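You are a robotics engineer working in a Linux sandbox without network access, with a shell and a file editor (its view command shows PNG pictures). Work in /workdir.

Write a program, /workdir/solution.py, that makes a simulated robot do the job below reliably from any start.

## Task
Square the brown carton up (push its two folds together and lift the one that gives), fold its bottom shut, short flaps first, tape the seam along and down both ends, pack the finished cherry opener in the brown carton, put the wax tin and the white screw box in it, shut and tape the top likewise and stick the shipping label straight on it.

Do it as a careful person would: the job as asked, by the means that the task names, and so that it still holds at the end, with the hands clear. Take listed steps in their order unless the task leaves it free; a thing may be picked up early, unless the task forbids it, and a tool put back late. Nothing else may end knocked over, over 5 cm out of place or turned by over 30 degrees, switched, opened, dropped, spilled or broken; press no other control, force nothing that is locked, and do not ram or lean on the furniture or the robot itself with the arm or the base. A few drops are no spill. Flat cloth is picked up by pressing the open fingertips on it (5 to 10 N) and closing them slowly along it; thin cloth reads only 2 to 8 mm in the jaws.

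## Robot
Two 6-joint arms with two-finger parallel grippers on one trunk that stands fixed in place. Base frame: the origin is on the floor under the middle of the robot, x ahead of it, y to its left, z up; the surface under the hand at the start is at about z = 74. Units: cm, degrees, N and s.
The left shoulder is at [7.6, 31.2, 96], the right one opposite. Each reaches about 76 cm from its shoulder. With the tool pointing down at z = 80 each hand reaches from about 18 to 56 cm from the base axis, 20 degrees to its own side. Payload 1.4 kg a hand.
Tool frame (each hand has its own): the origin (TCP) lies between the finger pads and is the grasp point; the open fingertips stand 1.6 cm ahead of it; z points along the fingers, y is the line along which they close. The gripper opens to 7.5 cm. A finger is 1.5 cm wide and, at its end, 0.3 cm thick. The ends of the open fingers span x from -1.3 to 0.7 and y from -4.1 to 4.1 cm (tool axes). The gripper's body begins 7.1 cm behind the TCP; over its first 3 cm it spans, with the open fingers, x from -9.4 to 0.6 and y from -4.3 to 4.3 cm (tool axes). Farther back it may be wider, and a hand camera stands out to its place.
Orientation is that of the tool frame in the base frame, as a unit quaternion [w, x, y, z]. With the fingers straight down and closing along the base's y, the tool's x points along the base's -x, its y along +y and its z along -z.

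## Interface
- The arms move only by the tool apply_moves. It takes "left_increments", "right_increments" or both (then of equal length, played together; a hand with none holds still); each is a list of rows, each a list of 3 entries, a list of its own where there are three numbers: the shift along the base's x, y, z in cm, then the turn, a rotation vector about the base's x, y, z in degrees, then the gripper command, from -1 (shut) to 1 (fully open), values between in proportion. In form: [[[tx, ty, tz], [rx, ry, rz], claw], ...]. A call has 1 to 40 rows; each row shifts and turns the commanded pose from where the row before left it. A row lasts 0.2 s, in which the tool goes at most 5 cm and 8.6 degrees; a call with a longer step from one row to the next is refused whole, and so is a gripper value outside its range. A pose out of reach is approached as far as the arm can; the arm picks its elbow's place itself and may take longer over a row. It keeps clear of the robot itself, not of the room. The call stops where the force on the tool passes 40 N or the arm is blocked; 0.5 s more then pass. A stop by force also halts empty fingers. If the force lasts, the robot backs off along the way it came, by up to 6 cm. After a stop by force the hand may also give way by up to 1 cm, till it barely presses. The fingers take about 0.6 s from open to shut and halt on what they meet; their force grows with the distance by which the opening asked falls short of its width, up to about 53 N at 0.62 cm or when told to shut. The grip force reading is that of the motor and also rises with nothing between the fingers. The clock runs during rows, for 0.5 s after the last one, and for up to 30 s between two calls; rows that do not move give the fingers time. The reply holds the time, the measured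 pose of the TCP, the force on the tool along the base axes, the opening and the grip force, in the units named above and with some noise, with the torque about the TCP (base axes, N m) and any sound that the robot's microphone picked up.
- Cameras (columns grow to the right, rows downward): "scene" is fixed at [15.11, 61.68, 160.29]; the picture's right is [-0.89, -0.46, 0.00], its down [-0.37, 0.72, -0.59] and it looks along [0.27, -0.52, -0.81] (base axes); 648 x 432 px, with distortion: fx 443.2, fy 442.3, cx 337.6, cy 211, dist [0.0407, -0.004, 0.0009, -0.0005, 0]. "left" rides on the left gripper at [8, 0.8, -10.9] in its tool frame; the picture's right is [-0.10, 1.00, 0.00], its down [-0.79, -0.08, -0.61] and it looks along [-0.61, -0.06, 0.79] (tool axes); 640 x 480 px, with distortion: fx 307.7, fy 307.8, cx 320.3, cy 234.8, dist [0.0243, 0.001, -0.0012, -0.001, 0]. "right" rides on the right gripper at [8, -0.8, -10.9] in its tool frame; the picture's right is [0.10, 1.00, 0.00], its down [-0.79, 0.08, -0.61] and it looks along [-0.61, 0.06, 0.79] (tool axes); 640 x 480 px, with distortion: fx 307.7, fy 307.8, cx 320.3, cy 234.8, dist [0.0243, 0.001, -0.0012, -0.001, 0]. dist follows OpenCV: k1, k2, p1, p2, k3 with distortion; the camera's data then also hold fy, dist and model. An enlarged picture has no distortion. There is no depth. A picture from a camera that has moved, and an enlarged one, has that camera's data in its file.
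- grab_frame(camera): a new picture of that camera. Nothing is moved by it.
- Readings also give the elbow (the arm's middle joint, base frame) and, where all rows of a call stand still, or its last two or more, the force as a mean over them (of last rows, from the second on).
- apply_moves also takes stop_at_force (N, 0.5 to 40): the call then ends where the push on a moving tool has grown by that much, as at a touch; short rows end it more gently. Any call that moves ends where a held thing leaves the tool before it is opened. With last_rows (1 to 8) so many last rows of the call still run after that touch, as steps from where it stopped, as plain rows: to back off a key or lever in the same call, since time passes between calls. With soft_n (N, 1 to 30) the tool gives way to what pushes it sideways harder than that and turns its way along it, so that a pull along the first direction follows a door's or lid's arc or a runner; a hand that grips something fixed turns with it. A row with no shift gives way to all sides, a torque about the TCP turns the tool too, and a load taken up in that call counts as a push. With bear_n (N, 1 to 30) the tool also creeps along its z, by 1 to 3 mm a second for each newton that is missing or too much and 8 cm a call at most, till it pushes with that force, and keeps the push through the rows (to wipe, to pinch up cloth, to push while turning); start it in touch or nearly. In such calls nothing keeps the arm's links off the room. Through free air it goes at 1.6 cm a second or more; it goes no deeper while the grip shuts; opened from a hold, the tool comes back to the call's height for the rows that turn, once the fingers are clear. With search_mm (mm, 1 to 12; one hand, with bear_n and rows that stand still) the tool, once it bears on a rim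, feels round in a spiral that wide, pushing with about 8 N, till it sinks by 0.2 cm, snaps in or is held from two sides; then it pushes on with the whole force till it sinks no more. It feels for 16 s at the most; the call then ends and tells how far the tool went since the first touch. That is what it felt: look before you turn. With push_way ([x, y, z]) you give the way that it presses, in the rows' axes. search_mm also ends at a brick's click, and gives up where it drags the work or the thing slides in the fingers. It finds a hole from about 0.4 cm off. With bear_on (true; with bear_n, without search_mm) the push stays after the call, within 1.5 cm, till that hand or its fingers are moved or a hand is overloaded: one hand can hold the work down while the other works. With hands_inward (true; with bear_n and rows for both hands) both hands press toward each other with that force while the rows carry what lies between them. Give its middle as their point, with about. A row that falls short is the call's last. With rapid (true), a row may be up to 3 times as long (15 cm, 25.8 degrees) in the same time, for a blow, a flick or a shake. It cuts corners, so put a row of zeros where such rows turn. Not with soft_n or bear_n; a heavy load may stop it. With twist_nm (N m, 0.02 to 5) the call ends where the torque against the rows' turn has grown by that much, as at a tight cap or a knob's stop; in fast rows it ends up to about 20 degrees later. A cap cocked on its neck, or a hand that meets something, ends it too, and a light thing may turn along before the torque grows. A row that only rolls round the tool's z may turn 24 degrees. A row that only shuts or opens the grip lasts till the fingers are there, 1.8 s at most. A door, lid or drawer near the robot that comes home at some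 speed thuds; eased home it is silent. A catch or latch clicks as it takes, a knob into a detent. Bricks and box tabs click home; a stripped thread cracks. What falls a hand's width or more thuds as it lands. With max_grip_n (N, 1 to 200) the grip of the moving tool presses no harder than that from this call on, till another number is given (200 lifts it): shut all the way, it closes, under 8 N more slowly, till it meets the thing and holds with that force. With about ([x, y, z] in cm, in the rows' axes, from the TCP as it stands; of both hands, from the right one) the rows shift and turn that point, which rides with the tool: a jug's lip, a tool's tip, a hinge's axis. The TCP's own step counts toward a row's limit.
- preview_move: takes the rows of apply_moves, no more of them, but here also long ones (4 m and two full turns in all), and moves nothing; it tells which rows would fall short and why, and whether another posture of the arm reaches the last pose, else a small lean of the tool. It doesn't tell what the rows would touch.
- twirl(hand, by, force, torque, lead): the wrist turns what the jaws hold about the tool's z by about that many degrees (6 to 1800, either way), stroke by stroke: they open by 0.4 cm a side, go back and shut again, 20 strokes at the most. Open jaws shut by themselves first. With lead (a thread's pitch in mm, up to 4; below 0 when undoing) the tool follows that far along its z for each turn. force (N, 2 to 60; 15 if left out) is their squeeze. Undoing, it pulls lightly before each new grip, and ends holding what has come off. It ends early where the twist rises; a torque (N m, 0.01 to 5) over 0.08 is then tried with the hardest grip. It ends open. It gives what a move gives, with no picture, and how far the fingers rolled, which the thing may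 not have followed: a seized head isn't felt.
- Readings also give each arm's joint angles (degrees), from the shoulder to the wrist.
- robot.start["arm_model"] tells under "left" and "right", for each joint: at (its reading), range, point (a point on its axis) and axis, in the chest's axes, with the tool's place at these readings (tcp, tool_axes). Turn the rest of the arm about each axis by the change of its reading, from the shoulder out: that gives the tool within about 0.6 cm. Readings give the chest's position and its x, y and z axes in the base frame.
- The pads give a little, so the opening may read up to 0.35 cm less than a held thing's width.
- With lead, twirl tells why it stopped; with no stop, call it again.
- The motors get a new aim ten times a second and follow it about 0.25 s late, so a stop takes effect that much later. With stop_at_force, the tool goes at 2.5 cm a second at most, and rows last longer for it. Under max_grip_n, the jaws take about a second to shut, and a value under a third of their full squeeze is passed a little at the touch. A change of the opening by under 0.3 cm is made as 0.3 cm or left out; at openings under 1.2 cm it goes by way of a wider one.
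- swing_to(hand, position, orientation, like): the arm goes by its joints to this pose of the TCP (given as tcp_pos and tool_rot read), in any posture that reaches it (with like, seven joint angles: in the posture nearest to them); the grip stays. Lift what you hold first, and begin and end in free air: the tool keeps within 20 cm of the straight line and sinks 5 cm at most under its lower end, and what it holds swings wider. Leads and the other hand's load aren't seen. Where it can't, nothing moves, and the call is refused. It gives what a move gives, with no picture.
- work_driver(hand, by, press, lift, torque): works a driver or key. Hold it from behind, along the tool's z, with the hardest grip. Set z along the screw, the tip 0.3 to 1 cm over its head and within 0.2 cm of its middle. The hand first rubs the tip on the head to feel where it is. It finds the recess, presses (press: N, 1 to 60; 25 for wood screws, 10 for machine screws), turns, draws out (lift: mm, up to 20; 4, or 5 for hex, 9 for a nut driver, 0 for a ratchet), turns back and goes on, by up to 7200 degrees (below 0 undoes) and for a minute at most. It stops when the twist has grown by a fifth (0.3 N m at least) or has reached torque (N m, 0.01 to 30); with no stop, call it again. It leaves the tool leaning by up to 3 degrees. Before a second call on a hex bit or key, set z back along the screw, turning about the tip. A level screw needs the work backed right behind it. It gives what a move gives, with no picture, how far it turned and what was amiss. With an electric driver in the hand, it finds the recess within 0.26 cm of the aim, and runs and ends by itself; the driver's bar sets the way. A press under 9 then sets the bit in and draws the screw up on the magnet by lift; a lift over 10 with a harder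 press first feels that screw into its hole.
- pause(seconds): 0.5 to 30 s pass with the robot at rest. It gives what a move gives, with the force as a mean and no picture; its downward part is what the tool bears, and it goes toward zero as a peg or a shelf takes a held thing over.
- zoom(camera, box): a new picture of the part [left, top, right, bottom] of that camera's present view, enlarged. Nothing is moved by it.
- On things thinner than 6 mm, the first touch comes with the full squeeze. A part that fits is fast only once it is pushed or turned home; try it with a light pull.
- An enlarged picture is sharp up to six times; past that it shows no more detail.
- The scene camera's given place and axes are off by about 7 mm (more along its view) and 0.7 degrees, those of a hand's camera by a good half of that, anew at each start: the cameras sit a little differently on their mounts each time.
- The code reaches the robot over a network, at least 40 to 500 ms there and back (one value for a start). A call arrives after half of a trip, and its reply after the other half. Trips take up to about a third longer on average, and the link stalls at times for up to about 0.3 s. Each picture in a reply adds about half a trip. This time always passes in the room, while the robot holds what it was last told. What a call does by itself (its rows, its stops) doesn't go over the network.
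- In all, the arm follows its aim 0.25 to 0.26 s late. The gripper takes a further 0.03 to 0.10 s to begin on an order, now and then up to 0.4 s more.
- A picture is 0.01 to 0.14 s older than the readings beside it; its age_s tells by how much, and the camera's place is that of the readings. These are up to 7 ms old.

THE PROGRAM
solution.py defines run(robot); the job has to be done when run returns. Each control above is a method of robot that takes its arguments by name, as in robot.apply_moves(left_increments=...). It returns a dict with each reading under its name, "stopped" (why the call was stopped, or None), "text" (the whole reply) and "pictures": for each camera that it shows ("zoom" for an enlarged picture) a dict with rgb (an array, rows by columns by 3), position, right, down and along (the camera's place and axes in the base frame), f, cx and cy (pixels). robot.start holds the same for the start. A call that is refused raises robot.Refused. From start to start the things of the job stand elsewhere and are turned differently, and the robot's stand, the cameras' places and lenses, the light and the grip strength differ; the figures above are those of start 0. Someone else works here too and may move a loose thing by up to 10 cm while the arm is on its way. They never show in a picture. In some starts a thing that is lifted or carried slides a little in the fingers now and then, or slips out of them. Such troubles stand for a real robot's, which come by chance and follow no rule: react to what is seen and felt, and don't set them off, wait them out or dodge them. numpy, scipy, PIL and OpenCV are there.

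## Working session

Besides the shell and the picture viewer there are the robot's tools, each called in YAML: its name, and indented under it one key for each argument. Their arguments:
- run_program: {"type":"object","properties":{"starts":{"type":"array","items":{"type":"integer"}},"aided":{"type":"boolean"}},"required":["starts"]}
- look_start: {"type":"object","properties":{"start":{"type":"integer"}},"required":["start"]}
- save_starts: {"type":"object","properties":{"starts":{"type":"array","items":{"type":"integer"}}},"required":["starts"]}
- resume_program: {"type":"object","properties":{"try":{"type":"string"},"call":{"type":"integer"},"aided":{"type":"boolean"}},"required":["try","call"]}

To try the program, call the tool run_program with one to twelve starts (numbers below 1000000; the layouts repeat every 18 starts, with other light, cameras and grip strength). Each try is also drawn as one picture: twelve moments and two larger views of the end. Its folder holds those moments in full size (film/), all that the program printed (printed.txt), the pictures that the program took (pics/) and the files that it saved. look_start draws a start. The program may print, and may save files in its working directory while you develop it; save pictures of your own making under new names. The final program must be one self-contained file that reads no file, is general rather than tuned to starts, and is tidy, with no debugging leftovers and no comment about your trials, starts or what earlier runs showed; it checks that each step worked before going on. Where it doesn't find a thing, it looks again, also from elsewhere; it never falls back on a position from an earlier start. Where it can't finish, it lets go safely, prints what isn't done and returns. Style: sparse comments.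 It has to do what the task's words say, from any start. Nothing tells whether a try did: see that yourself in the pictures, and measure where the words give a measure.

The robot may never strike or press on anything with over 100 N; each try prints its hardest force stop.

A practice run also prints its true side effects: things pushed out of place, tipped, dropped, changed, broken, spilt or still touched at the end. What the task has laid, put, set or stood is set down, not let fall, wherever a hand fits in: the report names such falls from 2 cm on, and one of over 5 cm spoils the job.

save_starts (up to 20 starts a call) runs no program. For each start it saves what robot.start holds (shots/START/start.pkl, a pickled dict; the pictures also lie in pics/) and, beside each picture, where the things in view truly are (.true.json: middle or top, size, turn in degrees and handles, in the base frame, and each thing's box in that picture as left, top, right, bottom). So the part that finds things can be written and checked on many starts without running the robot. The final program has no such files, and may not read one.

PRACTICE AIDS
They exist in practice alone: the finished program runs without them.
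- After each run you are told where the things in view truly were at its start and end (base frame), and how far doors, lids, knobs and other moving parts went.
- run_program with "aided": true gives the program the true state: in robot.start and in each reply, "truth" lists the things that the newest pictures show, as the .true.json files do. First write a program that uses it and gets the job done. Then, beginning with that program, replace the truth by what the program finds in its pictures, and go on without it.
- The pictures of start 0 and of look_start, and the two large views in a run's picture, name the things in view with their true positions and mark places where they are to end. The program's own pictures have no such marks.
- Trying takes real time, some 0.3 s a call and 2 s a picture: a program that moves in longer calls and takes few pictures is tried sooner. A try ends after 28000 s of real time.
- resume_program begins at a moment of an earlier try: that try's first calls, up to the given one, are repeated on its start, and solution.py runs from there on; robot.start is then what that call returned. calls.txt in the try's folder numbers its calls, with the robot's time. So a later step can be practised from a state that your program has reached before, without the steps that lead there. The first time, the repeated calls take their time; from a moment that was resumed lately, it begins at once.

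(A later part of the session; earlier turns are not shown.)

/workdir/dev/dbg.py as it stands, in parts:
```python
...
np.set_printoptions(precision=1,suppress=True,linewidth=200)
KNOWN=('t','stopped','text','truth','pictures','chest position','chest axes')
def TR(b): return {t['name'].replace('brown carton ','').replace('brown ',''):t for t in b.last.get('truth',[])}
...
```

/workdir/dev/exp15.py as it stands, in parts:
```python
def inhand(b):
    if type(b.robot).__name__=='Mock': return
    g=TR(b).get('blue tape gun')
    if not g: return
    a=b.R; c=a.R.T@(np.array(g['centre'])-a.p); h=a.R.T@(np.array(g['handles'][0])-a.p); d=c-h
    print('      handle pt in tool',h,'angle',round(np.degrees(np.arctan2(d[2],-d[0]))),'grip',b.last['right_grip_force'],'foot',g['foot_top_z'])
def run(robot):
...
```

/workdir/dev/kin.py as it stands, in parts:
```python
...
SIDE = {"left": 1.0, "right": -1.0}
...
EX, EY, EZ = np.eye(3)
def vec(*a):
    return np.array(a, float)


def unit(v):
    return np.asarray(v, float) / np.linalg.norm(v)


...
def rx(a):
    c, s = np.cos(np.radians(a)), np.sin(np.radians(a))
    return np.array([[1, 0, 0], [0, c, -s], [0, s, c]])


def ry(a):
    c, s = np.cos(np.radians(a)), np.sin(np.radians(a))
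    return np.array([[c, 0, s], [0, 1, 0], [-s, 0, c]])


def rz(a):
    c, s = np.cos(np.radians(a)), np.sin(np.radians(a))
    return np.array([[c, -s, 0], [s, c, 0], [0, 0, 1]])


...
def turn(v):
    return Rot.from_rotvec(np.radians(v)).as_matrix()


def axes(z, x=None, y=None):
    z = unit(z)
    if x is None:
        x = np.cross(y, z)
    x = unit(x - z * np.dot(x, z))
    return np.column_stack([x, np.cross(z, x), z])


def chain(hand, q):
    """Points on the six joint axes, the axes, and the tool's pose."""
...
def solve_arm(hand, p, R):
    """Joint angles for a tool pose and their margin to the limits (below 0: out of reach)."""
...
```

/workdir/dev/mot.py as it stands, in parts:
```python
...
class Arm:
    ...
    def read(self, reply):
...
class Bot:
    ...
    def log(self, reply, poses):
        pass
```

```bash
cd /workdir/dev; cat > vis.py <<'EOF'
import cv2

TABLE = 74.0
BOARD = 0.36
LONG, WIDE, HIGH, FLAP = 30.36, 16.76, 12.1, 8.2
CUBE = np.array([[i, j, k] for i in (-1, 1) for j in (-1, 1) for k in (-1, 1)]) / 2
CUBE_EDGES = np.array([(a, a | m) for a in range(8) for m in (1, 2, 4) if not a & m])


def block(centre, size, R=np.eye(3)):
    return np.asarray(centre, float) + (CUBE * size) @ R.T, CUBE_EDGES


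def prism(outline, low, high):
    n = len(outline)
    corners = np.array([[*p, z] for z in (low, high) for p in outline])
    rims = [(k + i, k + (i + 1) % n) for k in (0, n) for i in range(n)]
    return corners, np.array(rims + [(i, i + n) for i in range(n)])


def drum(x, y, radius, low, high, n=24):
    a = np.arange(n) * 2 * np.pi / n
    return prism(np.c_[x + radius * np.cos(a), y + radius * np.sin(a)], low, high)


def placed(solids, p, R):
    return [(corners @ R.T + p, edges) for corners, edges in solids]


def hand_solids(opening):
    parts = [block((-4.4, 0, -11), (10.4, 11.5, 7.8))]
    for s in (-1, 1):
        corners = [(x, s * (opening / 2 + y), z) for x, y, z in (
            (0.7, 0, 1.6), (-1.3, 0, 1.6), (-1.3, 0.4, 1.6), (0.7, 0.4, 1.6), (0.8, 0, -7.1), (-9.4, 0, -7.1),
            (0.8, 2.5, -7.1), (-4, 3, -5), (0.8, 2.5, -9))]
        parts.append((np.array(corners), None))
    return parts


class View:
    """An undistorted picture with the pose of its camera."""

    def __init__(self, picture):
        self.f, self.mid = picture["f"], vec(picture["cx"], picture["cy"])
        K = np.array([[self.f, 0, self.mid[0]], [0, self.f, self.mid[1]], [0, 0, 1]])
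        lens = K.copy()
        lens[1, 1] = picture.get("fy", self.f)
        rgb = cv2.undistort(np.ascontiguousarray(picture["rgb"]), lens, np.array(picture.get("dist", [0.0] * 5)), None, K)
        self.rgb = cv2.GaussianBlur(rgb.astype(np.float32), (0, 0), 0.8)
        self.size = vec(rgb.shape[1], rgb.shape[0])
        self.eye = np.array(picture["position"], float)
        self.R = axes(picture["along"], x=np.array(picture["right"], float))
        self.hidden = np.zeros(rgb.shape[:2], bool)
        self.balance((0, 0))

    def balance(self, cast):
        r, g, b = np.log(self.rgb + 6).transpose(2, 0, 1)
        self.red, self.yellow = r - g - np.float32(cast[0]), g - b - np.float32(cast[1])
        self.bright = self.rgb.max(2)

    def project(self, points):
        d = (np.asarray(points) - self.eye) @ self.R
        return self.mid + self.f * d[..., :2] / np.maximum(d[..., 2:], 0.5)

    def ray(self, uv):
        xy = (np.asarray(uv, float) - self.mid) / self.f
        return np.concatenate([xy, np.ones_like(xy[..., :1])], -1) @ self.R.T

    def onto(self, uv, point, normal=EZ):
        d = self.ray(uv)
        return self.eye + d * (np.dot(point - self.eye, normal) / (d @ normal))[..., None]

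    def sample(self, image, uv, outside=0.0):
        grid = np.asarray(uv, np.float32)
        grid = grid.reshape(-1, grid.shape[-2], 2)
        got = cv2.remap(np.asarray(image, np.float32), grid, None, cv2.INTER_LINEAR, borderValue=outside)
        return got.reshape(np.shape(uv)[:-1] + image.shape[2:])

    def paint(self, solids, grow=0):
        mask = np.zeros(self.rgb.shape[:2], np.uint8)
        for corners, _ in solids:
            depth = (corners - self.eye) @ self.R[:, 2] - 1
            ahead, behind = corners[depth > 0], corners[depth <= 0]
            if len(ahead):
                share = depth[depth > 0][:, None] / (depth[depth > 0][:, None] - depth[depth <= 0])
                cuts = ahead[:, None] + (behind - ahead[:, None]) * share[..., None]
                uv = self.project(np.vstack([ahead, cuts.reshape(-1, 3)]))
                cv2.fillConvexPoly(mask, cv2.convexHull(np.round(uv * 8).astype(np.int32)), 1, shift=3)
        return (cv2.dilate(mask, np.ones((2 * grow + 1,) * 2, np.uint8)) if grow else mask) > 0


def ramp(x, low, high):
    return np.clip((x - low) / (high - low), 0, 1)


def cardness(v):
    return ramp(v.red + v.yellow, 0.2, 0.36) * ramp(v.red, 0.0, 0.08) * ramp(v.bright, 25, 45)


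def outline(view, solids, pitch=6):
    """Points of the solids' edges on their common silhouette: corner pairs, shares between them, outward normals."""
    corners = np.vstack([c for c, _ in solids])
    firsts = np.cumsum([0] + [len(c) for c, _ in solids])
    edges = np.vstack([e + k for (_, e), k in zip(solids, firsts)])
    span = np.linalg.norm(np.diff(view.project(corners)[edges], axis=1)[:, 0], axis=1)
    count = np.clip(np.round(span / pitch), span > 2.5, 80).astype(int)
    pairs = np.repeat(edges, count, axis=0)
    share = np.concatenate([(np.arange(n) + 0.5) / max(n, 1) for n in count])[:, None]
    a, b = corners[pairs[:, 0]], corners[pairs[:, 1]]
    points = a + (b - a) * share
    uv = view.project(points)
    way = view.project(points + (b - a) * 1e-3) - uv
    normal = way[:, ::-1] * (1, -1) / (np.linalg.norm(way, axis=1, keepdims=True) + 1e-12)
    mask = view.paint(solids)
    one, other = (view.sample(mask, uv + s * normal) for s in (1.5, -1.5))
    keep = (np.abs(one - other) > 0.7) & ((points - view.eye) @ view.R[:, 2] > 3)
    keep &= np.all((uv > 6) & (uv < view.size - 7), axis=1)
    return pairs[keep], share[keep], (normal * np.sign(other - one)[:, None])[keep]


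def find_edges(view, score, uv, normal, reach):
    """How far along each normal the thing ends in the picture, whether it does, and whether that can be seen."""
    steps = np.arange(-reach - 4, reach + 5)
    lines = uv[:, None] + normal[:, None] * steps[:, None]
    p, hidden = view.sample(score, lines), view.sample(view.hidden, lines, 1.0) > 0
    k = np.arange(4, len(steps) - 4)
    drop = (p[:, k - 2] + p[:, k - 3] - p[:, k + 2] - p[:, k + 3]) / 2
    drop[hidden[:, k - 4] | hidden[:, k] | hidden[:, k + 4]] = 0
    change = np.linalg.norm(np.gradient(view.sample(view.rgb, lines), axis=1), axis=2)
    sharp = change[:, k] / (change[:, k] + 15)
    best = np.argmax((drop > 0.4) * (drop + sharp) * (1 - 0.35 * np.abs(steps[k]) / reach), axis=1)
    rows = np.arange(len(uv))
    near = k[best][:, None] + np.arange(-2, 3)
    weight = change[rows[:, None], near] ** 2 + 1e-6
    return (steps[near] * weight).sum(1) / weight.sum(1), drop[rows, best] > 0.4, ~hidden[:, reach:reach + 9].any(1)


def fit(views, model, scores, guess, spread, aim=None, reaches=(24, 14, 8, 4, 3), start=None):
    """Fit a model's silhouette to pictures. Returns the parameters and the share of the outline that matches."""
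    guess, spread = np.array(guess, float), np.array(spread, float)
    x = guess.copy() if start is None else np.array(start, float)
    free = np.flatnonzero(spread)

    def seen(x, marks):
        if aim:
            aim(x)
        corners = np.vstack([c for c, _ in model(x)])
        return [v.project(corners[p[:, 0]] * (1 - s) + corners[p[:, 1]] * s) for v, (p, s, _) in zip(views, marks)]

    def across(x, marks):
        return np.concatenate([(uv * m[2]).sum(1) for uv, m in zip(seen(x, marks), marks)])

    for reach in reaches:
        if aim:
            aim(x)
        marks = [outline(v, model(x)) for v in views]
        found = [find_edges(v, s, uv, m[2], reach) for v, s, uv, m in zip(views, scores, seen(x, marks), marks) if len(uv)]
        if not found:
            return x, 0.0
        shift, good, clear = (np.concatenate(part) for part in zip(*found))
        now = across(x, marks)
        slope = np.column_stack([across(x + np.eye(len(x))[i] * spread[i] * 0.01, marks) - now for i in free]) * 100
        step = np.zeros(len(free))
        for scale in (reach, reach / 2, reach / 4, reach / 4):
            w = good / (1 + ((shift - slope @ step) / scale) ** 2) / (4 + reach) ** 2 * 4
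            step = np.linalg.solve(slope.T @ (slope * w[:, None]) + np.eye(len(free)),
                                   slope.T @ (w * shift) - (x - guess)[free] / spread[free])
        x[free] += step * spread[free]
    if aim:
        aim(x)
    fit.last = np.sqrt(np.mean((shift - slope @ step)[good] ** 2)) if good.any() else 9, clear.sum()
    return x, np.sum(good & (np.abs(shift - slope @ step) < 2)) / max(clear.sum(), 12)


def carton_solids(shear=90, bottom=(0, 0, 0, 0), top=(0, 0, 0, 0)):
    """The carton lying on its front wall, bottom toward -x. Flap angles: front, left, back, right."""
    up = rx(-shear) @ -EY * WIDE + EZ * BOARD * np.cos(np.radians(shear))
    folds = [-EY * LONG / 2, EY * LONG / 2, EY * LONG / 2 + up, -EY * LONG / 2 + up]
    solids = []
    for i in range(4):
        a, b = folds[i], folds[(i + 1) % 4]
        R = np.column_stack([EX, unit(b - a), np.cross(EX, unit(b - a))])
        length, half = np.linalg.norm(b - a), HIGH / 2 + 0.12 - BOARD * (i % 2)
        solids.append(block((a + b) / 2, (2 * half, length, BOARD), R))
        for end, angles in ((-1, bottom), (1, top)):
            F = R @ ry(-end * angles[i])
            solids.append(block((a + b) / 2 + end * (half * EX + FLAP / 2 * F[:, 0]), (FLAP, length - 0.5, BOARD), F))
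    return solids
EOF
cat > vdbg.py <<'EOF'
import pickle,json,glob,sys
exec(open('/workdir/dev/kin.py').read()+open('/workdir/dev/vis.py').read())
np.set_printoptions(precision=2,suppress=True,linewidth=200)
def load(f):
    c=json.load(open(f[:-4]+'.json')); c['rgb']=cv2.imread(f)[...,::-1]; return c
def draw(v,solids,im=None,col=(255,0,255)):
    im=v.rgb.astype(np.uint8).copy() if im is None else im
    cs,_=cv2.findContours(v.paint(solids).astype(np.uint8),cv2.RETR_LIST,cv2.CHAIN_APPROX_NONE); cv2.drawContours(im,cs,-1,col,1); return im
def mont(ims,cols=3,w=640,f='/workdir/dev/m.png'):
    ims=[cv2.resize(i,(w,w*3//4),interpolation=cv2.INTER_AREA) for i in ims]
    while len(ims)%cols: ims.append(ims[0]*0)
    cv2.imwrite(f,np.vstack([np.hstack(ims[i:i+cols]) for i in range(0,len(ims),cols)])[...,::-1])
EOF
cat > c1.py <<'EOF'
from vdbg import *
ims=[]
def tips(v,p,R,bright):
    out=[]
    dark=cv2.morphologyEx((bright<np.percentile(bright[400:,250:390],50)*1.0+45).astype(np.uint8),cv2.MORPH_OPEN,np.ones((2,2)))
    _,lab=cv2.connectedComponents(dark); m=lab==np.bincount(lab[420:,250:390].ravel()).argmax()
    ys,xs=np.nonzero(m); P=np.c_[xs,ys]
    a,b=v.project([p+R@vec(0,s*3.9,1.6) for s in (-1,1)]); d=unit(b-a); up=vec(d[1],-d[0]); mid=np.mean(P[P[:,1]<330]@d)
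    for s in (-1,1):
        Q=P[(P@d-mid)*s>0]; h=Q@up; out.append(Q[h>h.max()-2.5].mean(0))
    return np.array(out)
E=[]
for s in range(36):
    S=pickle.load(open(f'/workdir/shots/{s}/start.pkl','rb'))
    for n in ('right',):
        v=View(S['pictures'][n]); q=S[n+'_tool_rot']; R=Rot.from_quat(q[1:]+q[:1]).as_matrix(); p=np.array(S[n+'_tcp_pos'])
        t=tips(v,p,R,v.bright)
        if v.sample(cardness(v),t-[0,8]).min()>.8:
            d=v.ray(t)@R; e=R.T@(v.eye-p); E.append(np.r_[t.ravel()])
            if len(ims)<6:
                im=draw(v,placed(hand_solids(7.5),p,R))
                for u in t: cv2.circle(im,u.astype(int),3,(0,255,0))
                ims.append(im)
E=np.array(E); print(len(E),np.median(E,0),E.mean(0),E.std(0))
d=v.ray(np.median(E,0).reshape(2,2))@R; e=vec(8,-.8,-10.9); print(e+d*(12.5/d[:,2:]))
mont(ims,3,500)
EOF
./py c1.py
```

```text
0 nan nan nan
numpy/_core/fromnumeric.py:3860: RuntimeWarning: Mean of empty slice.
  return _methods._mean(a, axis=axis, dtype=dtype,
numpy/_core/_methods.py:144: RuntimeWarning: invalid value encountered in scalar divide
  ret = ret.dtype.type(ret / rcount)
/workdir/dev/c1.py:24: RuntimeWarning: Mean of empty slice.
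  E=np.array(E); print(len(E),np.median(E,0),E.mean(0),E.std(0))
numpy/_core/_methods.py:222: RuntimeWarning: Degrees of freedom <= 0 for slice
  ret = _var(a, axis=axis, dtype=dtype, out=out, ddof=ddof,
numpy/_core/_methods.py:180: RuntimeWarning: invalid value encountered in divide
  arrmean = um.true_divide(arrmean, div, out=arrmean,
numpy/_core/_methods.py:214: RuntimeWarning: invalid value encountered in scalar divide
  ret = ret.dtype.type(ret / rcount)
Traceback (most recent call last):
  File "/workdir/dev/c1.py", line 25, in <module>
    d=v.ray(np.median(E,0).reshape(2,2))@R; e=vec(8,-.8,-10.9); print(e+d*(12.5/d[:,2:]))
            ~~~~~~~~~~~~~~~~~~~~~~^^^^^
ValueError: cannot reshape array of size 1 into shape (2,2)
```

View /workdir/dev/m.png

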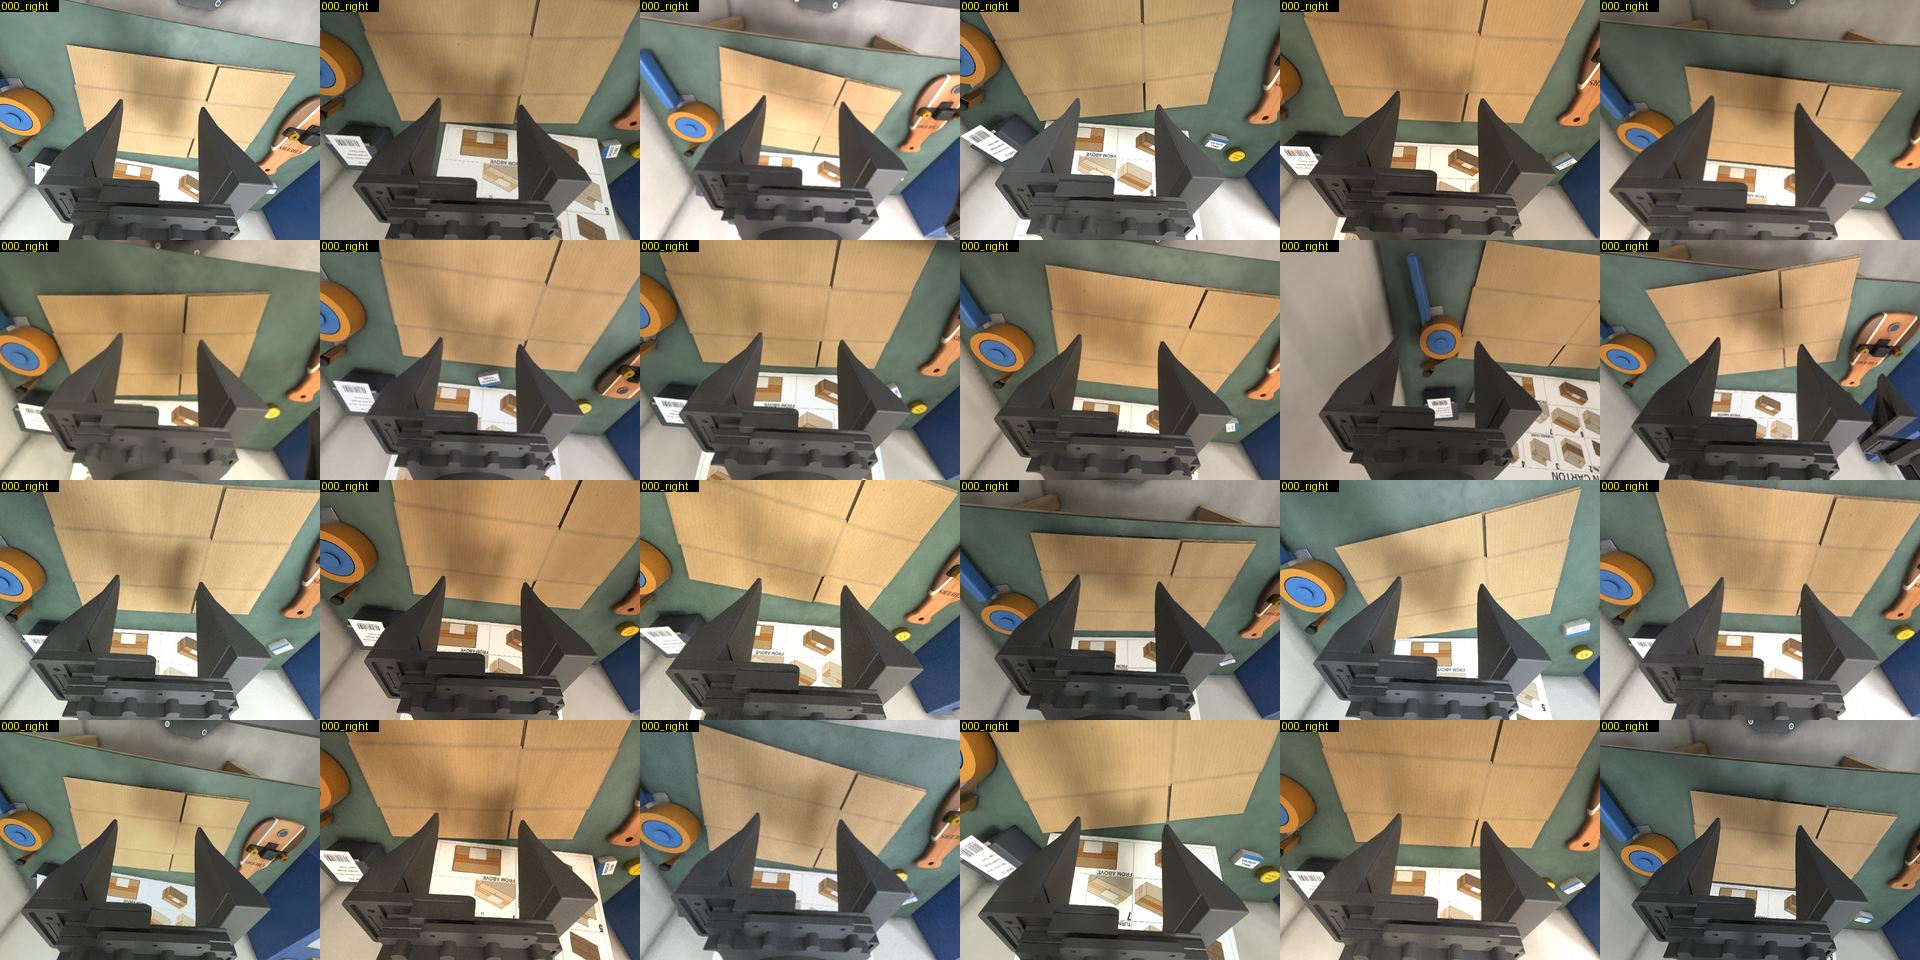

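```bash
cd /workdir/dev; cat > c1.py <<'EOF'
from vdbg import *
ims=[]
def tips(v,p,R,card):
    a,b=v.project([p+R@vec(0,s*3.9,1.6) for s in (-1,1)]); d=unit(b-a); up=vec(d[1],-d[0])
    n,lab,st,_=cv2.connectedComponentsWithStats(cv2.morphologyEx((card>.5).astype(np.uint8),cv2.MORPH_OPEN,np.ones((5,5))))
    ys,xs=np.nonzero(lab==1+st[1:,4].argmax()); hull=cv2.fillConvexPoly(np.zeros(card.shape,np.uint8),cv2.convexHull(np.c_[xs,ys]),1)
    n,lab,st,ce=cv2.connectedComponentsWithStats(cv2.erode(hull,np.ones((9,9)))*(card<.5))
    out=[]
    for t in (a,b):
        k=[i for i in range(1,n) if st[i,4]>250 and np.linalg.norm(ce[i]-t+up*40)<75]
        if not k: return
        Q=np.argwhere(lab==max(k,key=lambda i:st[i,4]))[:,::-1]; h=Q@up; out.append(Q[h>h.max()-2.5].mean(0))
    return np.array(out)
if __name__=='__main__':
  E=[]
  for s in range(36):
    S=pickle.load(open(f'/workdir/shots/{s}/start.pkl','rb'))
    for n in ('right',):
        v=View(S['pictures'][n]); q=S[n+'_tool_rot']; R=Rot.from_quat(q[1:]+q[:1]).as_matrix(); p=np.array(S[n+'_tcp_pos'])
        t=tips(v,p,R,cardness(v))
        if t is not None and abs(t[1,1]-t[0,1]-16)<10:
            E.append(np.r_[t.ravel()])
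            im=draw(v,placed(hand_solids(7.5),p,R))
            for u in t: cv2.circle(im,u.astype(int),3,(0,255,0))
            ims.append(im)
  E=np.array(E); print(len(E),np.median(E,0),E.mean(0),E.std(0),np.std(E[:,2]-E[:,0]),np.std(np.degrees(np.arctan2(E[:,3]-E[:,1],E[:,2]-E[:,0]))))
  d=v.ray(np.mean(E,0).reshape(2,2))@R; e=vec(8,-.8,-10.9); print(e+d*(12.5/d[:,2:]),R.T@v.R)
  mont([ims[i] for i in np.argsort(np.abs(E-E.mean(0)).sum(1))[:2]],2,640)
EOF
./py c1.py
```

```text
30 [237.69 194.74 404.23 209.29] [236.96 194.51 404.8  209.11] [5.99 5.11 4.38 5.02] 4.616486090869394 0.28781419292228005
[[ 0.36 -3.97  1.6 ]
 [ 0.33  4.03  1.6 ]] [[ 0.1  -0.79 -0.61]
 [ 1.    0.08  0.06]
 [ 0.   -0.61  0.79]]
```

View /workdir/dev/m.png

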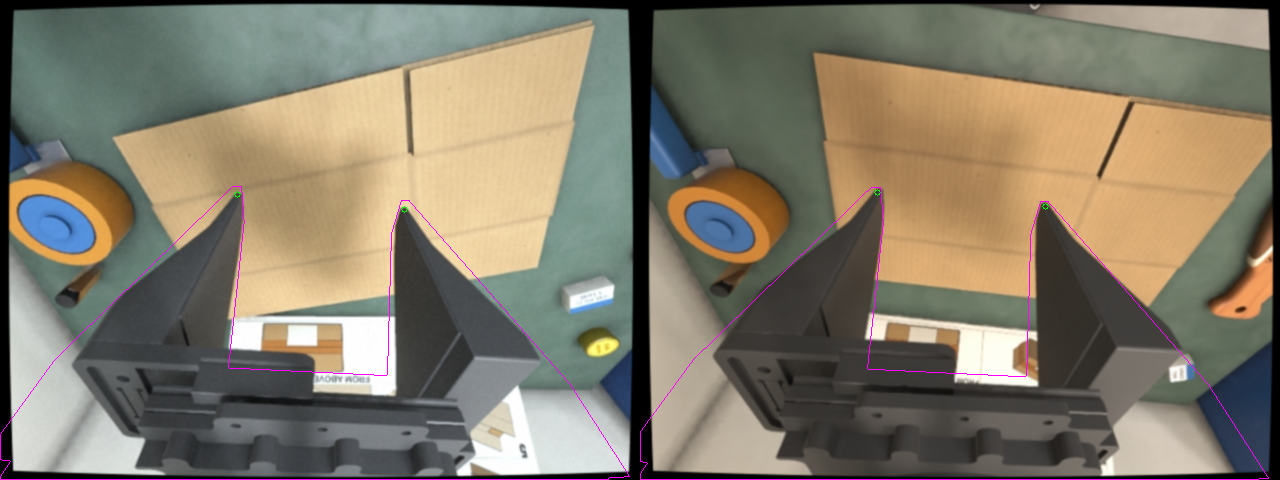

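```bash
cd /workdir/dev; python3 - <<'EOF'
s=open('vis.py').read()
s=s.replace('''        rgb = cv2.undistort(np.ascontiguousarray(picture["rgb"]), lens, np.array(picture.get("dist", [0.0] * 5)), None, K)
''','''        height, width = picture["rgb"].shape[:2]
        u, v = cv2.initUndistortRectifyMap(lens, np.array(picture.get("dist", [0.0] * 5)), None, K, (width, height), cv2.CV_32F)
        rgb = cv2.remap(np.ascontiguousarray(picture["rgb"]), u, v, cv2.INTER_LINEAR, borderMode=cv2.BORDER_REPLICATE)
''').replace("vec(rgb.shape[1], rgb.shape[0])","vec(width, height)").replace("self.hidden = np.zeros(rgb.shape[:2], bool)","self.hidden = (u < 0) | (v < 0) | (u > width - 1) | (v > height - 1)")
s=s.replace("block((-4.4, 0, -11), (10.4, 11.5, 7.8))","block((-4, 0, -10.8), (11, 11.5, 7.8))").replace("(0.8, 2.5, -7.1), (-4, 3, -5), (0.8, 2.5, -9))","(0.8, 2.8, -6.5), (0.8, 2.6, -4.5), (-4, 3, -5))")
open('vis.py','w').write(s)
EOF
cat > c2.py <<'EOF'
from vdbg import *
from c1 import tips
from scipy.optimize import least_squares
import scipy.sparse as sp
run=sys.argv[1]
D=pickle.load(open(f'../runs/{run}/cal.pkl','rb')); F=sorted(glob.glob(f'../runs/{run}/pics/*.png'))[3:]
for d,f in zip(D,F): d['v']=View(dict(d['pic'],rgb=cv2.imread(f)[...,::-1])); d['card']=cardness(d['v']); d['gray']=cv2.cvtColor(d['v'].rgb.astype(np.uint8),cv2.COLOR_RGB2GRAY)
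mount={}
for n in SIDE:
    E=[d for d in D if d['n']==n]; v,p,R=E[0]['v'],E[0]['p'],E[0]['R']
    t=tips(v,p,R,np.max([np.maximum(d['card'],d['v'].bright>150)*(np.arange(480)<280)[:,None] for d in E],0))
    ray=v.ray(t)@R; T=np.array([[.35,-4,1.6],[.35,4,1.6]]); k=np.linalg.lstsq(np.c_[-ray[0],ray[1]],T[1]-T[0],rcond=None)[0]
    e=(T-ray*k[:,None]).mean(0); mount[n]=(e,R.T@v.R); print(n,e)
    print('  grey',np.std([[d['v'].red[420:,250:390].mean(),d['v'].yellow[420:,250:390].mean()] for d in E],0),'card',np.std([[np.median(x[d['card']>.9]) for x in (d['v'].red,d['v'].yellow,d['v'].bright)] for d in E],0))
sol=placed(carton_solids(2),vec(39.5,2.2,74.18),np.eye(3))
def pose(d,x,m=(0,0,0)):
    W=turn(x[:3]); R=W@d['R']; p=d['p']+x[3:6]; e,Rc=mount[d['n']]; M=turn(m)
    return p+R@M@e,R@M@Rc,p,R
sift=cv2.SIFT_create(900,contrastThreshold=0.02)
for d in D:
    v=d['v']
    def aim(x): v.eye,v.R=pose(d,x)[:2]
    aim(np.zeros(6)); v.hidden|=v.paint(placed(hand_solids(7.5),d['p'],d['R']),4)
    d['x'],d['ok']=fit([v],lambda x:sol,[d['card']],np.zeros(6),[3,3,3,.7,.7,.7],aim,(36,24,14,8,4,3))
    pr,sh,no=outline(v,sol); co=np.vstack([c for c,_ in sol]); P=co[pr[:,0]]*(1-sh)+co[pr[:,1]]*sh; uv=v.project(P)
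    s,g,c=find_edges(v,d['card'],uv,no,3); d['edge']=(P[g],no[g],((uv*no).sum(1)+s)[g]); d['rms']=fit.last[0]
    k,de=sift.detectAndCompute(d['gray'],(~cv2.dilate(v.hidden.astype(np.uint8),np.ones((15,15))).astype(bool)).astype(np.uint8)); d['k']=np.array([q.pt for q in k])-.25; d['de']=de; d['ray']=v.ray(d['k'])
print('match',np.percentile([d['ok'] for d in D],[0,10,50]),'rms',np.percentile([d['rms'] for d in D],[50,90]))
bf=cv2.BFMatcher(); I=[];J=[];A=[];B=[]
for i,a in enumerate(D):
    for j,b in enumerate(D[:i]):
        m=[(x.queryIdx,x.trainIdx) for x,y in bf.knnMatch(a['de'],b['de'],2) if x.distance<.62*y.distance]
        if len(m)<6: continue
        m=np.array(m); nrm=np.cross(a['v'].eye-b['v'].eye,a['ray'][m[:,0]]); nrm/=np.linalg.norm(nrm,axis=1)[:,None]
        m=m[np.abs((nrm*b['ray'][m[:,1]]).sum(1))<.03][:40]
        I+=[i]*len(m);J+=[j]*len(m);A.append(a['ray'][m[:,0]]@a['v'].R);B.append(b['ray'][m[:,1]]@b['v'].R)
I=np.array(I);J=np.array(J);A=np.vstack(A);B=np.vstack(B); print(len(I),'matches')
N=len(D); sg=vec(4,4,4,1,1,1); own=np.concatenate([[i]*len(d['edge'][0]) for i,d in enumerate(D)])
def res(x):
    x=x.reshape(N,6); Ps=[pose(d,y) for d,y in zip(D,x)]; e=np.array([p[0] for p in Ps]); R=np.array([p[1] for p in Ps]); r=[]
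    for d,p in zip(D,Ps): d['v'].eye,d['v'].R=p[:2]; r.append((d['v'].project(d['edge'][0])*d['edge'][1]).sum(1)-d['edge'][2])
    a=np.einsum('nij,nj->ni',R[I],A); b=np.einsum('nij,nj->ni',R[J],B); t=e[I]-e[J]; na=np.cross(t,a); nb=np.cross(t,b)
    return np.r_[np.concatenate(r)*.5,308*(na*b).sum(1)/np.sqrt((na**2).sum(1)+(nb**2).sum(1))*2,(x/sg).ravel()]
x=np.concatenate([d['x'] for d in D])
for it in range(3):
    r=res(x); Jm=sp.hstack([sp.csc_matrix(((res(x+np.eye(6*N)[i]*1e-3)-r)*1e3)[:,None]) for i in range(6*N)]).tocsr(); st=np.zeros(6*N)
    for sc in (6,3,2,1.5,1.5):
        w=1/(1+((r+Jm@st)/sc)**2); st=-np.linalg.solve((Jm.T@sp.diags(w)@Jm).toarray(),Jm.T@(w*r))
    x=x+st
r=res(x); print('edge',np.median(abs(r[:len(own)]))*2,np.median(r[:len(own)])*2,'sift',np.median(abs(r[len(own):-6*N]))/2)
x=x.reshape(N,6); print('rot',np.percentile(np.linalg.norm(x[:,:3],axis=1),[10,50,90]),'pos',np.percentile(np.linalg.norm(x[:,3:],axis=1),[10,50,90]))
pickle.dump([dict(n=d['n'],q=d['q'],q0=d['q0'],qc=d['qc'],x=y,p=d['p'],R=d['R']) for d,y in zip(D,x)],open(f'/tmp/{run}.pkl','wb'))
EOF
(./py c2.py 047_start17 > /tmp/o1 2>&1 & ./py c2.py 047_start35 >/tmp/o2 2>&1; wait; ./py c2.py 047_start53 > /tmp/o3 2>&1); cat /tmp/o[123]
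```

```text
left [  8.79   0.82 -11.41]
  grey [0.   0.01] card [0.   0.   8.99]
right [  8.11  -1.1  -10.91]
  grey [0.01 0.02] card [0.   0.   8.32]
match [0.96 1.   1.01] rms [0.39 0.71]
31151 matches
edge 0.47290292029477143 -0.060367621242029657 sift 0.21083882312927685
rot [0.46 1.7  4.47] pos [0.22 0.42 1.16]
left [  8.91   1.19 -11.52]
  grey [0.   0.01] card [0.   0.   8.45]
right [  7.63  -0.52 -10.64]
  grey [0.01 0.02] card [0.   0.   8.67]
match [0.98 1.   1.01] rms [0.4  0.66]
32835 matches
edge 0.4594803536859047 -0.05452838520284331 sift 0.19299346213858445
rot [0.6  1.88 4.67] pos [0.26 0.5  1.06]
left [ 7.7   0.55 -9.93]
  grey [0.01 0.01] card [0.   0.   7.54]
right [  8.09  -0.88 -10.41]
  grey [0.01 0.02] card [0.   0.   9.09]
match [0.91 0.99 1.  ] rms [0.43 0.71]
32080 matches
edge 0.45066266366003127 -0.04786798590666308 sift 0.20327984227963428
rot [0.78 1.92 4.06] pos [0.25 0.55 1.38]
```

```bash
cd /workdir/dev; cat > c3.py <<'EOF'
from vdbg import *
import matplotlib; matplotlib.use('Agg'); import matplotlib.pyplot as plt
def grav(n,q):
    pts,ax,p,R=chain(n,q); R3=rz(q[0])@ry(q[1]+q[2]-90); R4=R3@ry(q[3])
    M=[(1,12.2,(pts[1]+pts[2])/2),(2,8.4,pts[2]+R3@vec(12.2,0,5.4)),(3,4.5,pts[3]+R4@vec(6,0,5)),(4,3.5,pts[4]+R@vec(0,0,3.5)),(5,6,pts[4]+R@vec(0.6,0,8))]
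    return np.array([sum(ax[j]@np.cross((c-pts[j])/100,-w*EZ) for k,w,c in M if k>=j) for j in range(6)])
fig,A=plt.subplots(2,3,figsize=(15,8)); A=A.ravel()
for run in ('047_start17','047_start35','047_start53'):
    D=pickle.load(open(f'/tmp/{run}.pkl','rb'))
    for n in SIDE:
        E=[d for d in D if d['n']==n]
        dq=np.array([solve_arm(n,d['p']+d['x'][3:],turn(d['x'][:3])@d['R'])[0]-d['q'] for d in E]); T=np.array([grav(n,d['q']) for d in E]); T[:,0]=[d['q'][0]-d['q0'][0] for d in E]
        for j in range(6): A[j].plot(T[:,j],dq[:,j],'o' if n=='left' else 'x',ms=4); A[j].set_title(f'J{j+1}'); A[j].grid(True)
plt.tight_layout(); plt.savefig('m.png',dpi=90)
EOF
./py c3.py
```

```text
Traceback (most recent call last):
  File "/workdir/dev/c3.py", line 2, in <module>
    import matplotlib; matplotlib.use('Agg'); import matplotlib.pyplot as plt
    ^^^^^^^^^^^^^^^^^
ModuleNotFoundError: No module named 'matplotlib'
```

View /workdir/dev/m.png

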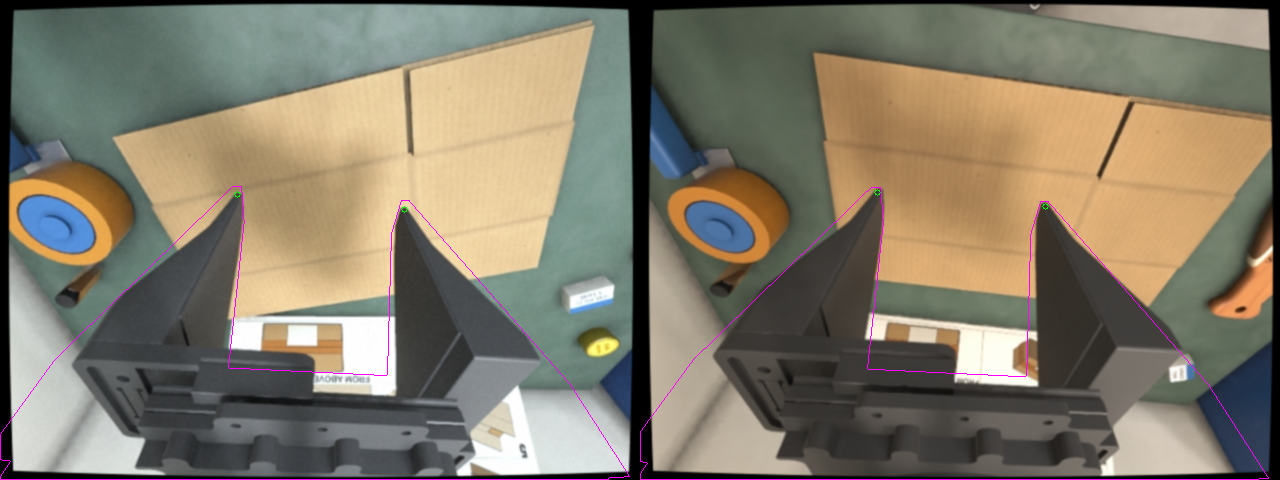

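```bash
cd /workdir/dev; cat >> vdbg.py <<'EOF'
COL=[(255,0,0),(0,150,0),(0,0,255),(255,140,0),(200,0,200),(0,170,170),(0,0,0)]
def plot(series,title=''):
    im=np.full((300,400,3),255,np.uint8); P=np.vstack([np.c_[x,y] for x,y in series]); lo,hi=np.minimum(P.min(0),0),np.maximum(P.max(0),0)
    f=lambda p:((np.array(p)-lo)/(hi-lo+1e-9)*[380,-265]+[10,290]).astype(int)
    o=f([0,0]); im[o[1]]=160; im[:,o[0]]=160
    for (x,y),c in zip(series,COL*9):
        for p in np.c_[x,y]: cv2.circle(im,f(p),2,c,-1)
    cv2.putText(im,f'{title} x {lo[0]:.1f}..{hi[0]:.1f} y {lo[1]:.1f}..{hi[1]:.1f}',(5,15),0,.5,(0,0,0)); return im
EOF
cat > c3.py <<'EOF'
from vdbg import *
def grav(n,q):
    pts,ax,p,R=chain(n,q); R3=rz(q[0])@ry(q[1]+q[2]-90); R4=R3@ry(q[3])
    M=[(1,12.2,(pts[1]+pts[2])/2),(2,8.4,pts[2]+R3@vec(12.2,0,5.4)),(3,4.5,pts[3]+R4@vec(6,0,5)),(4,3.5,pts[4]+R@vec(0,0,3.5)),(5,6,pts[4]+R@vec(0.6,0,8))]
    return np.array([sum(ax[j]@np.cross((c-pts[j])/100,-w*EZ) for k,w,c in M if k>=j) for j in range(6)])
S=[]
for run in ('047_start17','047_start35','047_start53'):
    D=pickle.load(open(f'/tmp/{run}.pkl','rb'))
    for n in SIDE:
        E=[d for d in D if d['n']==n]
        dq=np.array([solve_arm(n,d['p']+d['x'][3:],turn(d['x'][:3])@d['R'])[0]-d['q'] for d in E]); T=np.array([grav(n,d['q']) for d in E]); T[:,0]=[d['q'][0]-d['q0'][0] for d in E]
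        S.append((T,dq,np.array([d['q'] for d in E]),E))
if __name__=='__main__': mont([plot([(T[:,j],dq[:,j]) for T,dq,q,_ in S],f'J{j+1} tau') for j in range(6)]+[plot([(q[:,j],dq[:,j]) for T,dq,q,_ in S],f'J{j+1} q') for j in range(6)],6,320)
EOF
./py c3.py
```

```text
(no output)
```

View /workdir/dev/m.png

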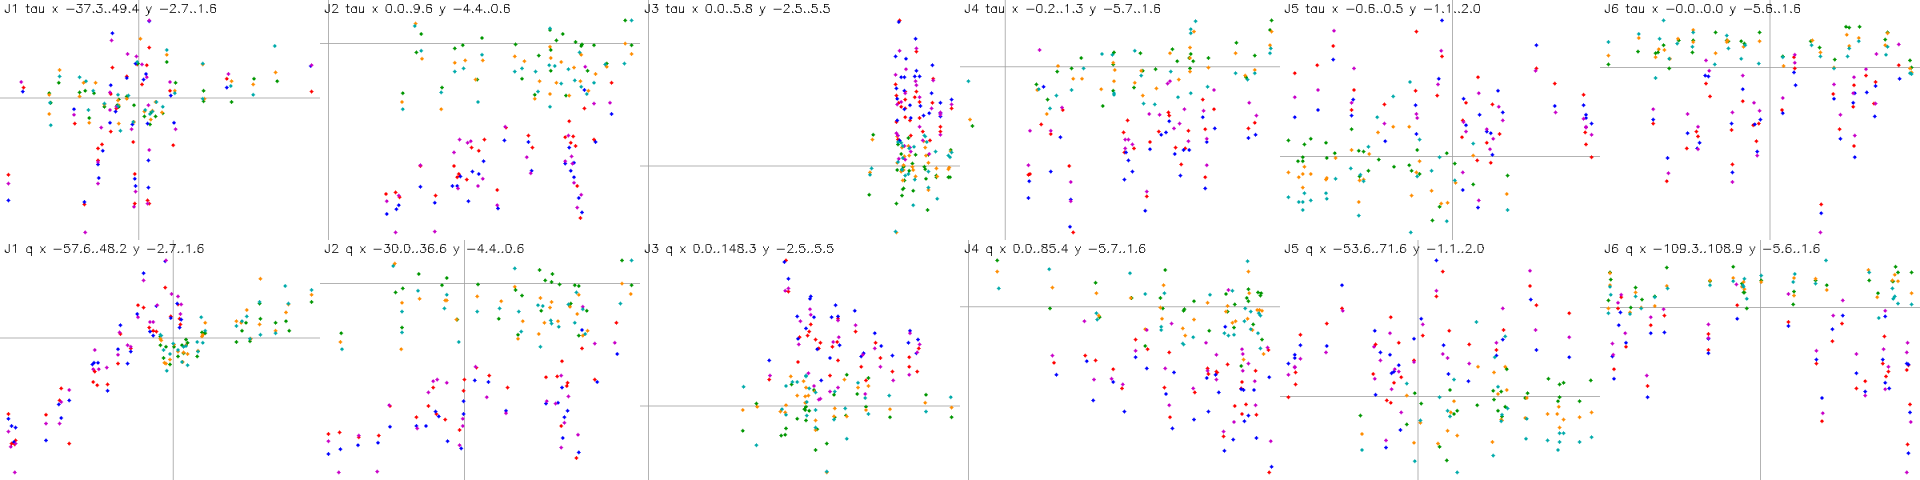

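```bash
cd /workdir/dev; cat > c4.py <<'EOF'
from c3 import *
def feats(d):
    n=d['n']; q=d['q']; pts,ax,p,R=chain(n,q); T=grav(n,q); k=np.radians(1); F={}
    tw=lambda a,c: np.r_[a,np.cross(a,p-c)*k]
    R1=rz(q[0]);R2=R1@ry(q[1]);R3=R2@ry(q[2]-90);R4=R3@ry(q[3]);R5=R4@rz(q[4])
    J=[tw(ax[j],pts[j]) for j in range(6)]
    F['off']=J
    F['bt']=[np.r_[0,0,0,e] for e in np.eye(3)]
    F['br']=[tw(e,pts[0]) for e in np.eye(3)[:2]]
    F['tt']=[np.r_[0,0,0,e] for e in R.T]
    F['tr']=[np.r_[e,0,0,0] for e in R.T]
    F['flex']=[J[j]*T[j]/s for j,s in ((1,5),(2,2),(3,1),(4,.5))]
    F['gain']=[J[j]*(q[j]-90*(j==2))/60 for j in range(6)]
    F['cos']=[J[j]*(np.cos(np.radians(q[j]-90*(j==2)))-1)*2 for j in range(6)]
    F['dir']=[J[j]*np.tanh((q[j]-d['q0'][j])/2) for j in range(6)]
    F['sgn']=[J[j]*np.tanh(T[j]/.08) for j in (3,4)]
    F['twist']=[tw(R2[:,2],pts[2]),tw(R2[:,0],pts[2]),tw(R3[:,0],pts[3]),tw(R3[:,2],pts[3]),tw(R4[:,0],pts[4]),tw(R1[:,0],pts[1]),tw(R5[:,1],pts[4])]
    F['len']=[np.r_[0,0,0,e] for e in (R1[:,0],R1[:,1],R2[:,2],R3[:,0],R4[:,0])]
    F['wrot']=[np.r_[e,0,0,0] for e in np.eye(3)]
    return F
W=vec(1,1,1,2,2,2)
def solve(E,keys):
    A=np.vstack([np.array(sum((feats(d)[k] for k in keys),[])).T*W[:,None] for d in E]); y=np.concatenate([d['x']*W for d in E])
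    c=np.linalg.solve(A.T@A+.03*np.eye(A.shape[1]),A.T@y); r=(y-A@c).reshape(-1,6)/W
    return c,np.sqrt((r[:,:3]**2).mean()),np.sqrt((r[:,3:]**2).mean())
if __name__=='__main__':
  keys=[]
  for it in range(5):
    sc={k:np.mean([solve(s[3],keys+[k])[1:] for s in S],0) for k in feats(S[0][3][0]) if k not in keys}
    k=min(sc,key=lambda k:sc[k]@[1,2]); keys.append(k); print(' '.join(f'{a}{b}' for a,b in sc.items()),'=>',k)
    if it in(1,3):
        for s in S[::2]+S[1::2]: print('   ',solve(s[3],keys)[0].round(1))
EOF
./py c4.py
```

```text
off[0.26 0.29] bt[1.33 0.28] br[0.87 0.36] tt[1.33 0.26] tr[1.2  0.39] flex[0.7  0.38] gain[0.73 0.44] cos[0.67 0.39] dir[1.26 0.39] sgn[0.72 0.47] twist[0.75 0.44] len[1.33 0.28] wrot[0.57 0.39] => off
bt[0.24 0.13] br[0.25 0.28] tt[0.27 0.21] tr[0.21 0.29] flex[0.28 0.23] gain[0.34 0.15] cos[0.32 0.21] dir[0.27 0.28] sgn[0.29 0.28] twist[0.23 0.29] len[0.25 0.24] wrot[0.24 0.28] => bt
    [-0.7  0.2 -0.8 -3.   0.8 -1.8 -1.3  0.6 -0.1]
    [-0.5 -0.1 -0.5 -3.1  0.7 -1.7 -1.3  0.5 -0.2]
    [-0.3  0.4 -0.9 -3.1  0.7 -1.2 -1.6  0.5  0.1]
    [-0.6  0.8 -0.4 -0.7  0.2  0.1 -0.6  0.2  0.4]
    [-0.4  0.8 -0.6 -0.7  0.   0.1 -0.7  0.1  0.4]
    [-0.2  0.6 -0.5 -0.8 -0.1  0.2 -0.6  0.   0.3]
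br[0.23 0.11] tt[0.24 0.11] tr[0.18 0.12] flex[0.22 0.11] gain[0.23 0.11] cos[0.23 0.11] dir[0.22 0.12] sgn[0.23 0.13] twist[0.22 0.12] len[0.24 0.1 ] wrot[0.23 0.12] => tr
br[0.16 0.11] tt[0.18 0.11] flex[0.17 0.11] gain[0.18 0.1 ] cos[0.18 0.11] dir[0.17 0.12] sgn[0.18 0.12] twist[0.16 0.12] len[0.18 0.1 ] wrot[0.17 0.12] => br
    [-0.3  0.6 -0.9 -2.8  0.9 -0.6 -1.4  0.3 -0.1 -0.4  0.1 -0.8 -0.4 -0.2]
    [-0.3  0.3 -0.6 -3.   0.9 -0.8 -1.4  0.3 -0.3 -0.2 -0.3 -0.6 -0.5 -0.2]
    [-0.3  0.8 -1.1 -2.9  0.9  0.2 -1.6  0.4  0.  -0.  -0.1 -1.2 -0.5 -0.3]
    [-0.3  0.5 -0.1 -1.1  0.4  1.3 -0.5 -0.2  0.4 -0.3  0.2 -0.7 -0.5 -0.1]
    [-0.3  0.8 -0.2 -1.   0.4  1.4 -0.6 -0.2  0.4 -0.1 -0.2 -0.9 -0.5 -0.3]
    [-0.2  0.6 -0.1 -1.   0.5  1.1 -0.5 -0.2  0.4  0.2 -0.4 -0.7 -0.6 -0.3]
tt[0.16 0.09] flex[0.15 0.09] gain[0.16 0.09] cos[0.16 0.09] dir[0.15 0.1 ] sgn[0.15 0.1 ] twist[0.15 0.1 ] len[0.16 0.08] wrot[0.17 0.1 ] => flex
```

```bash
cd /workdir/dev
cat > /tmp/h.py <<'EOF'
from vdbg import *
run='047_start17'
D=pickle.load(open(f'/workdir/runs/{run}/cal.pkl','rb')); F=sorted(glob.glob(f'/workdir/runs/{run}/pics/*.png'))[3:]; X=pickle.load(open(f'/tmp/{run}.pkl','rb'))
seen=set()
for d in D:
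    for t in d['truth']:
        if t['name'] not in seen and 'carton' not in t['name']: seen.add(t['name']); print(t['name'],[t.get(k) for k in ('centre','size','yaw','tilt','foot_top_z')])
M={'left':vec(8.79,.82,-11.41),'right':vec(8.11,-1.1,-10.91)}; V=[]
for d,f,x in zip(D,F,X):
    v=View(dict(d['pic'],rgb=cv2.imread(f)[...,::-1])); W=turn(x['x'][:3]); p=d['p']+x['x'][3:]; R=W@d['R']; v.R=W@v.R; v.eye=p+R@M[d['n']]
    v.hidden|=v.paint(placed(hand_solids(7.5),p,R),4); V.append(v)
pickle.dump([(v.rgb.astype(np.uint8),v.eye,v.R,v.hidden) for v in V],open('/tmp/views17.pkl','wb'))
def ortho(x0,x1,y0,y1,z,k):
    g=np.stack(np.broadcast_arrays(np.arange(x1,x0,-1/k)[:,None],np.arange(y1,y0,-1/k),z),-1); L=[]
    for v in V[::2] if k<10 else [v for v in V if abs(v.eye[1]-29)<22]:
        uv=v.project(g); c=v.sample(v.rgb,uv); c[(v.sample(v.hidden,uv,1.)>0)|((g-v.eye)@v.R[:,2]<2)]=np.nan; L.append(c.astype(np.float16))
    im=np.nan_to_num(np.nanmedian(np.array(L,np.float32),0)).astype(np.uint8); s=10 if k<10 else 5
    for x in range(x0//s*s+s,x1,s): im[int((x1-x)*k),::4]=255; cv2.putText(im,str(x),(2,int((x1-x)*k)),0,.4,(255,0,0))
    for y in range(y0//s*s+s,y1,s): im[::4,int((y1-y)*k)]=255; cv2.putText(im,str(y),(int((y1-y)*k),12),0,.4,(255,0,0))
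    return im
import warnings; warnings.simplefilter('ignore')
cv2.imwrite('/workdir/dev/m.png',np.hstack([ortho(5,90,-65,65,74,7)[:590],ortho(23,56,19,39,75.9,18)[:590]])[...,::-1])
EOF
./py /tmp/h.py
```

```text
finished cherry opener [[39.0, 29.0, 76.0], [28.0, 14.6, 4.1], 180.0, 0, [74.0, 78.1]]
wax tin [[58.8, 35.8, 75.1], [5.0, 5.0, 2.2], -170.0, 0, [74.0, 76.2]]
white screw box [[69.3, 25.4, 75.0], [5.5, 4.0, 2.0], 140.0, 0, [74.0, 76.0]]
shipping label [[64.5, -39.0, 81.5], [7.6, 11.4, 0.0], -90.0, 0, [81.4, 81.6]]
blue tape gun [[40.4, -42.6, 76.9], [30.7, 12.5, 5.8], 10.0, 0, [74.0, 79.8]]
leaflet [[72.9, -7.0, 87.3], [42.0, 19.3, 26.5], -90.0, 0, [74.0, 100.5]]
wax rag [[53.5, 59.3, 90.1], None, None, None, None]
glue bottle [[76.8, 52.0, 98.7], [6.6, 4.2, 17.5], -90.0, 0, [90.0, 107.5]]
label feeder [[67.1, -39.0, 77.7], [12.0, 11.8, 7.5], -90.0, 0, [74.0, 81.5]]
ball-nose bit [[73.8, 61.3, 94.1], [0.6, 0.6, 6.6], 0.0, 0, [90.8, 97.4]]
bit block [[73.8, 62.5, 91.5], [11.0, 4.4, 3.0], -90.0, 0, [90.0, 93.0]]
v-groove bit [[73.8, 63.7, 93.9], [1.3, 1.3, 6.3], 0.0, 0, [90.8, 97.1]]
end mill [[73.8, 66.1, 94.1], [0.6, 0.6, 6.6], 0.0, 0, [90.8, 97.4]]
```

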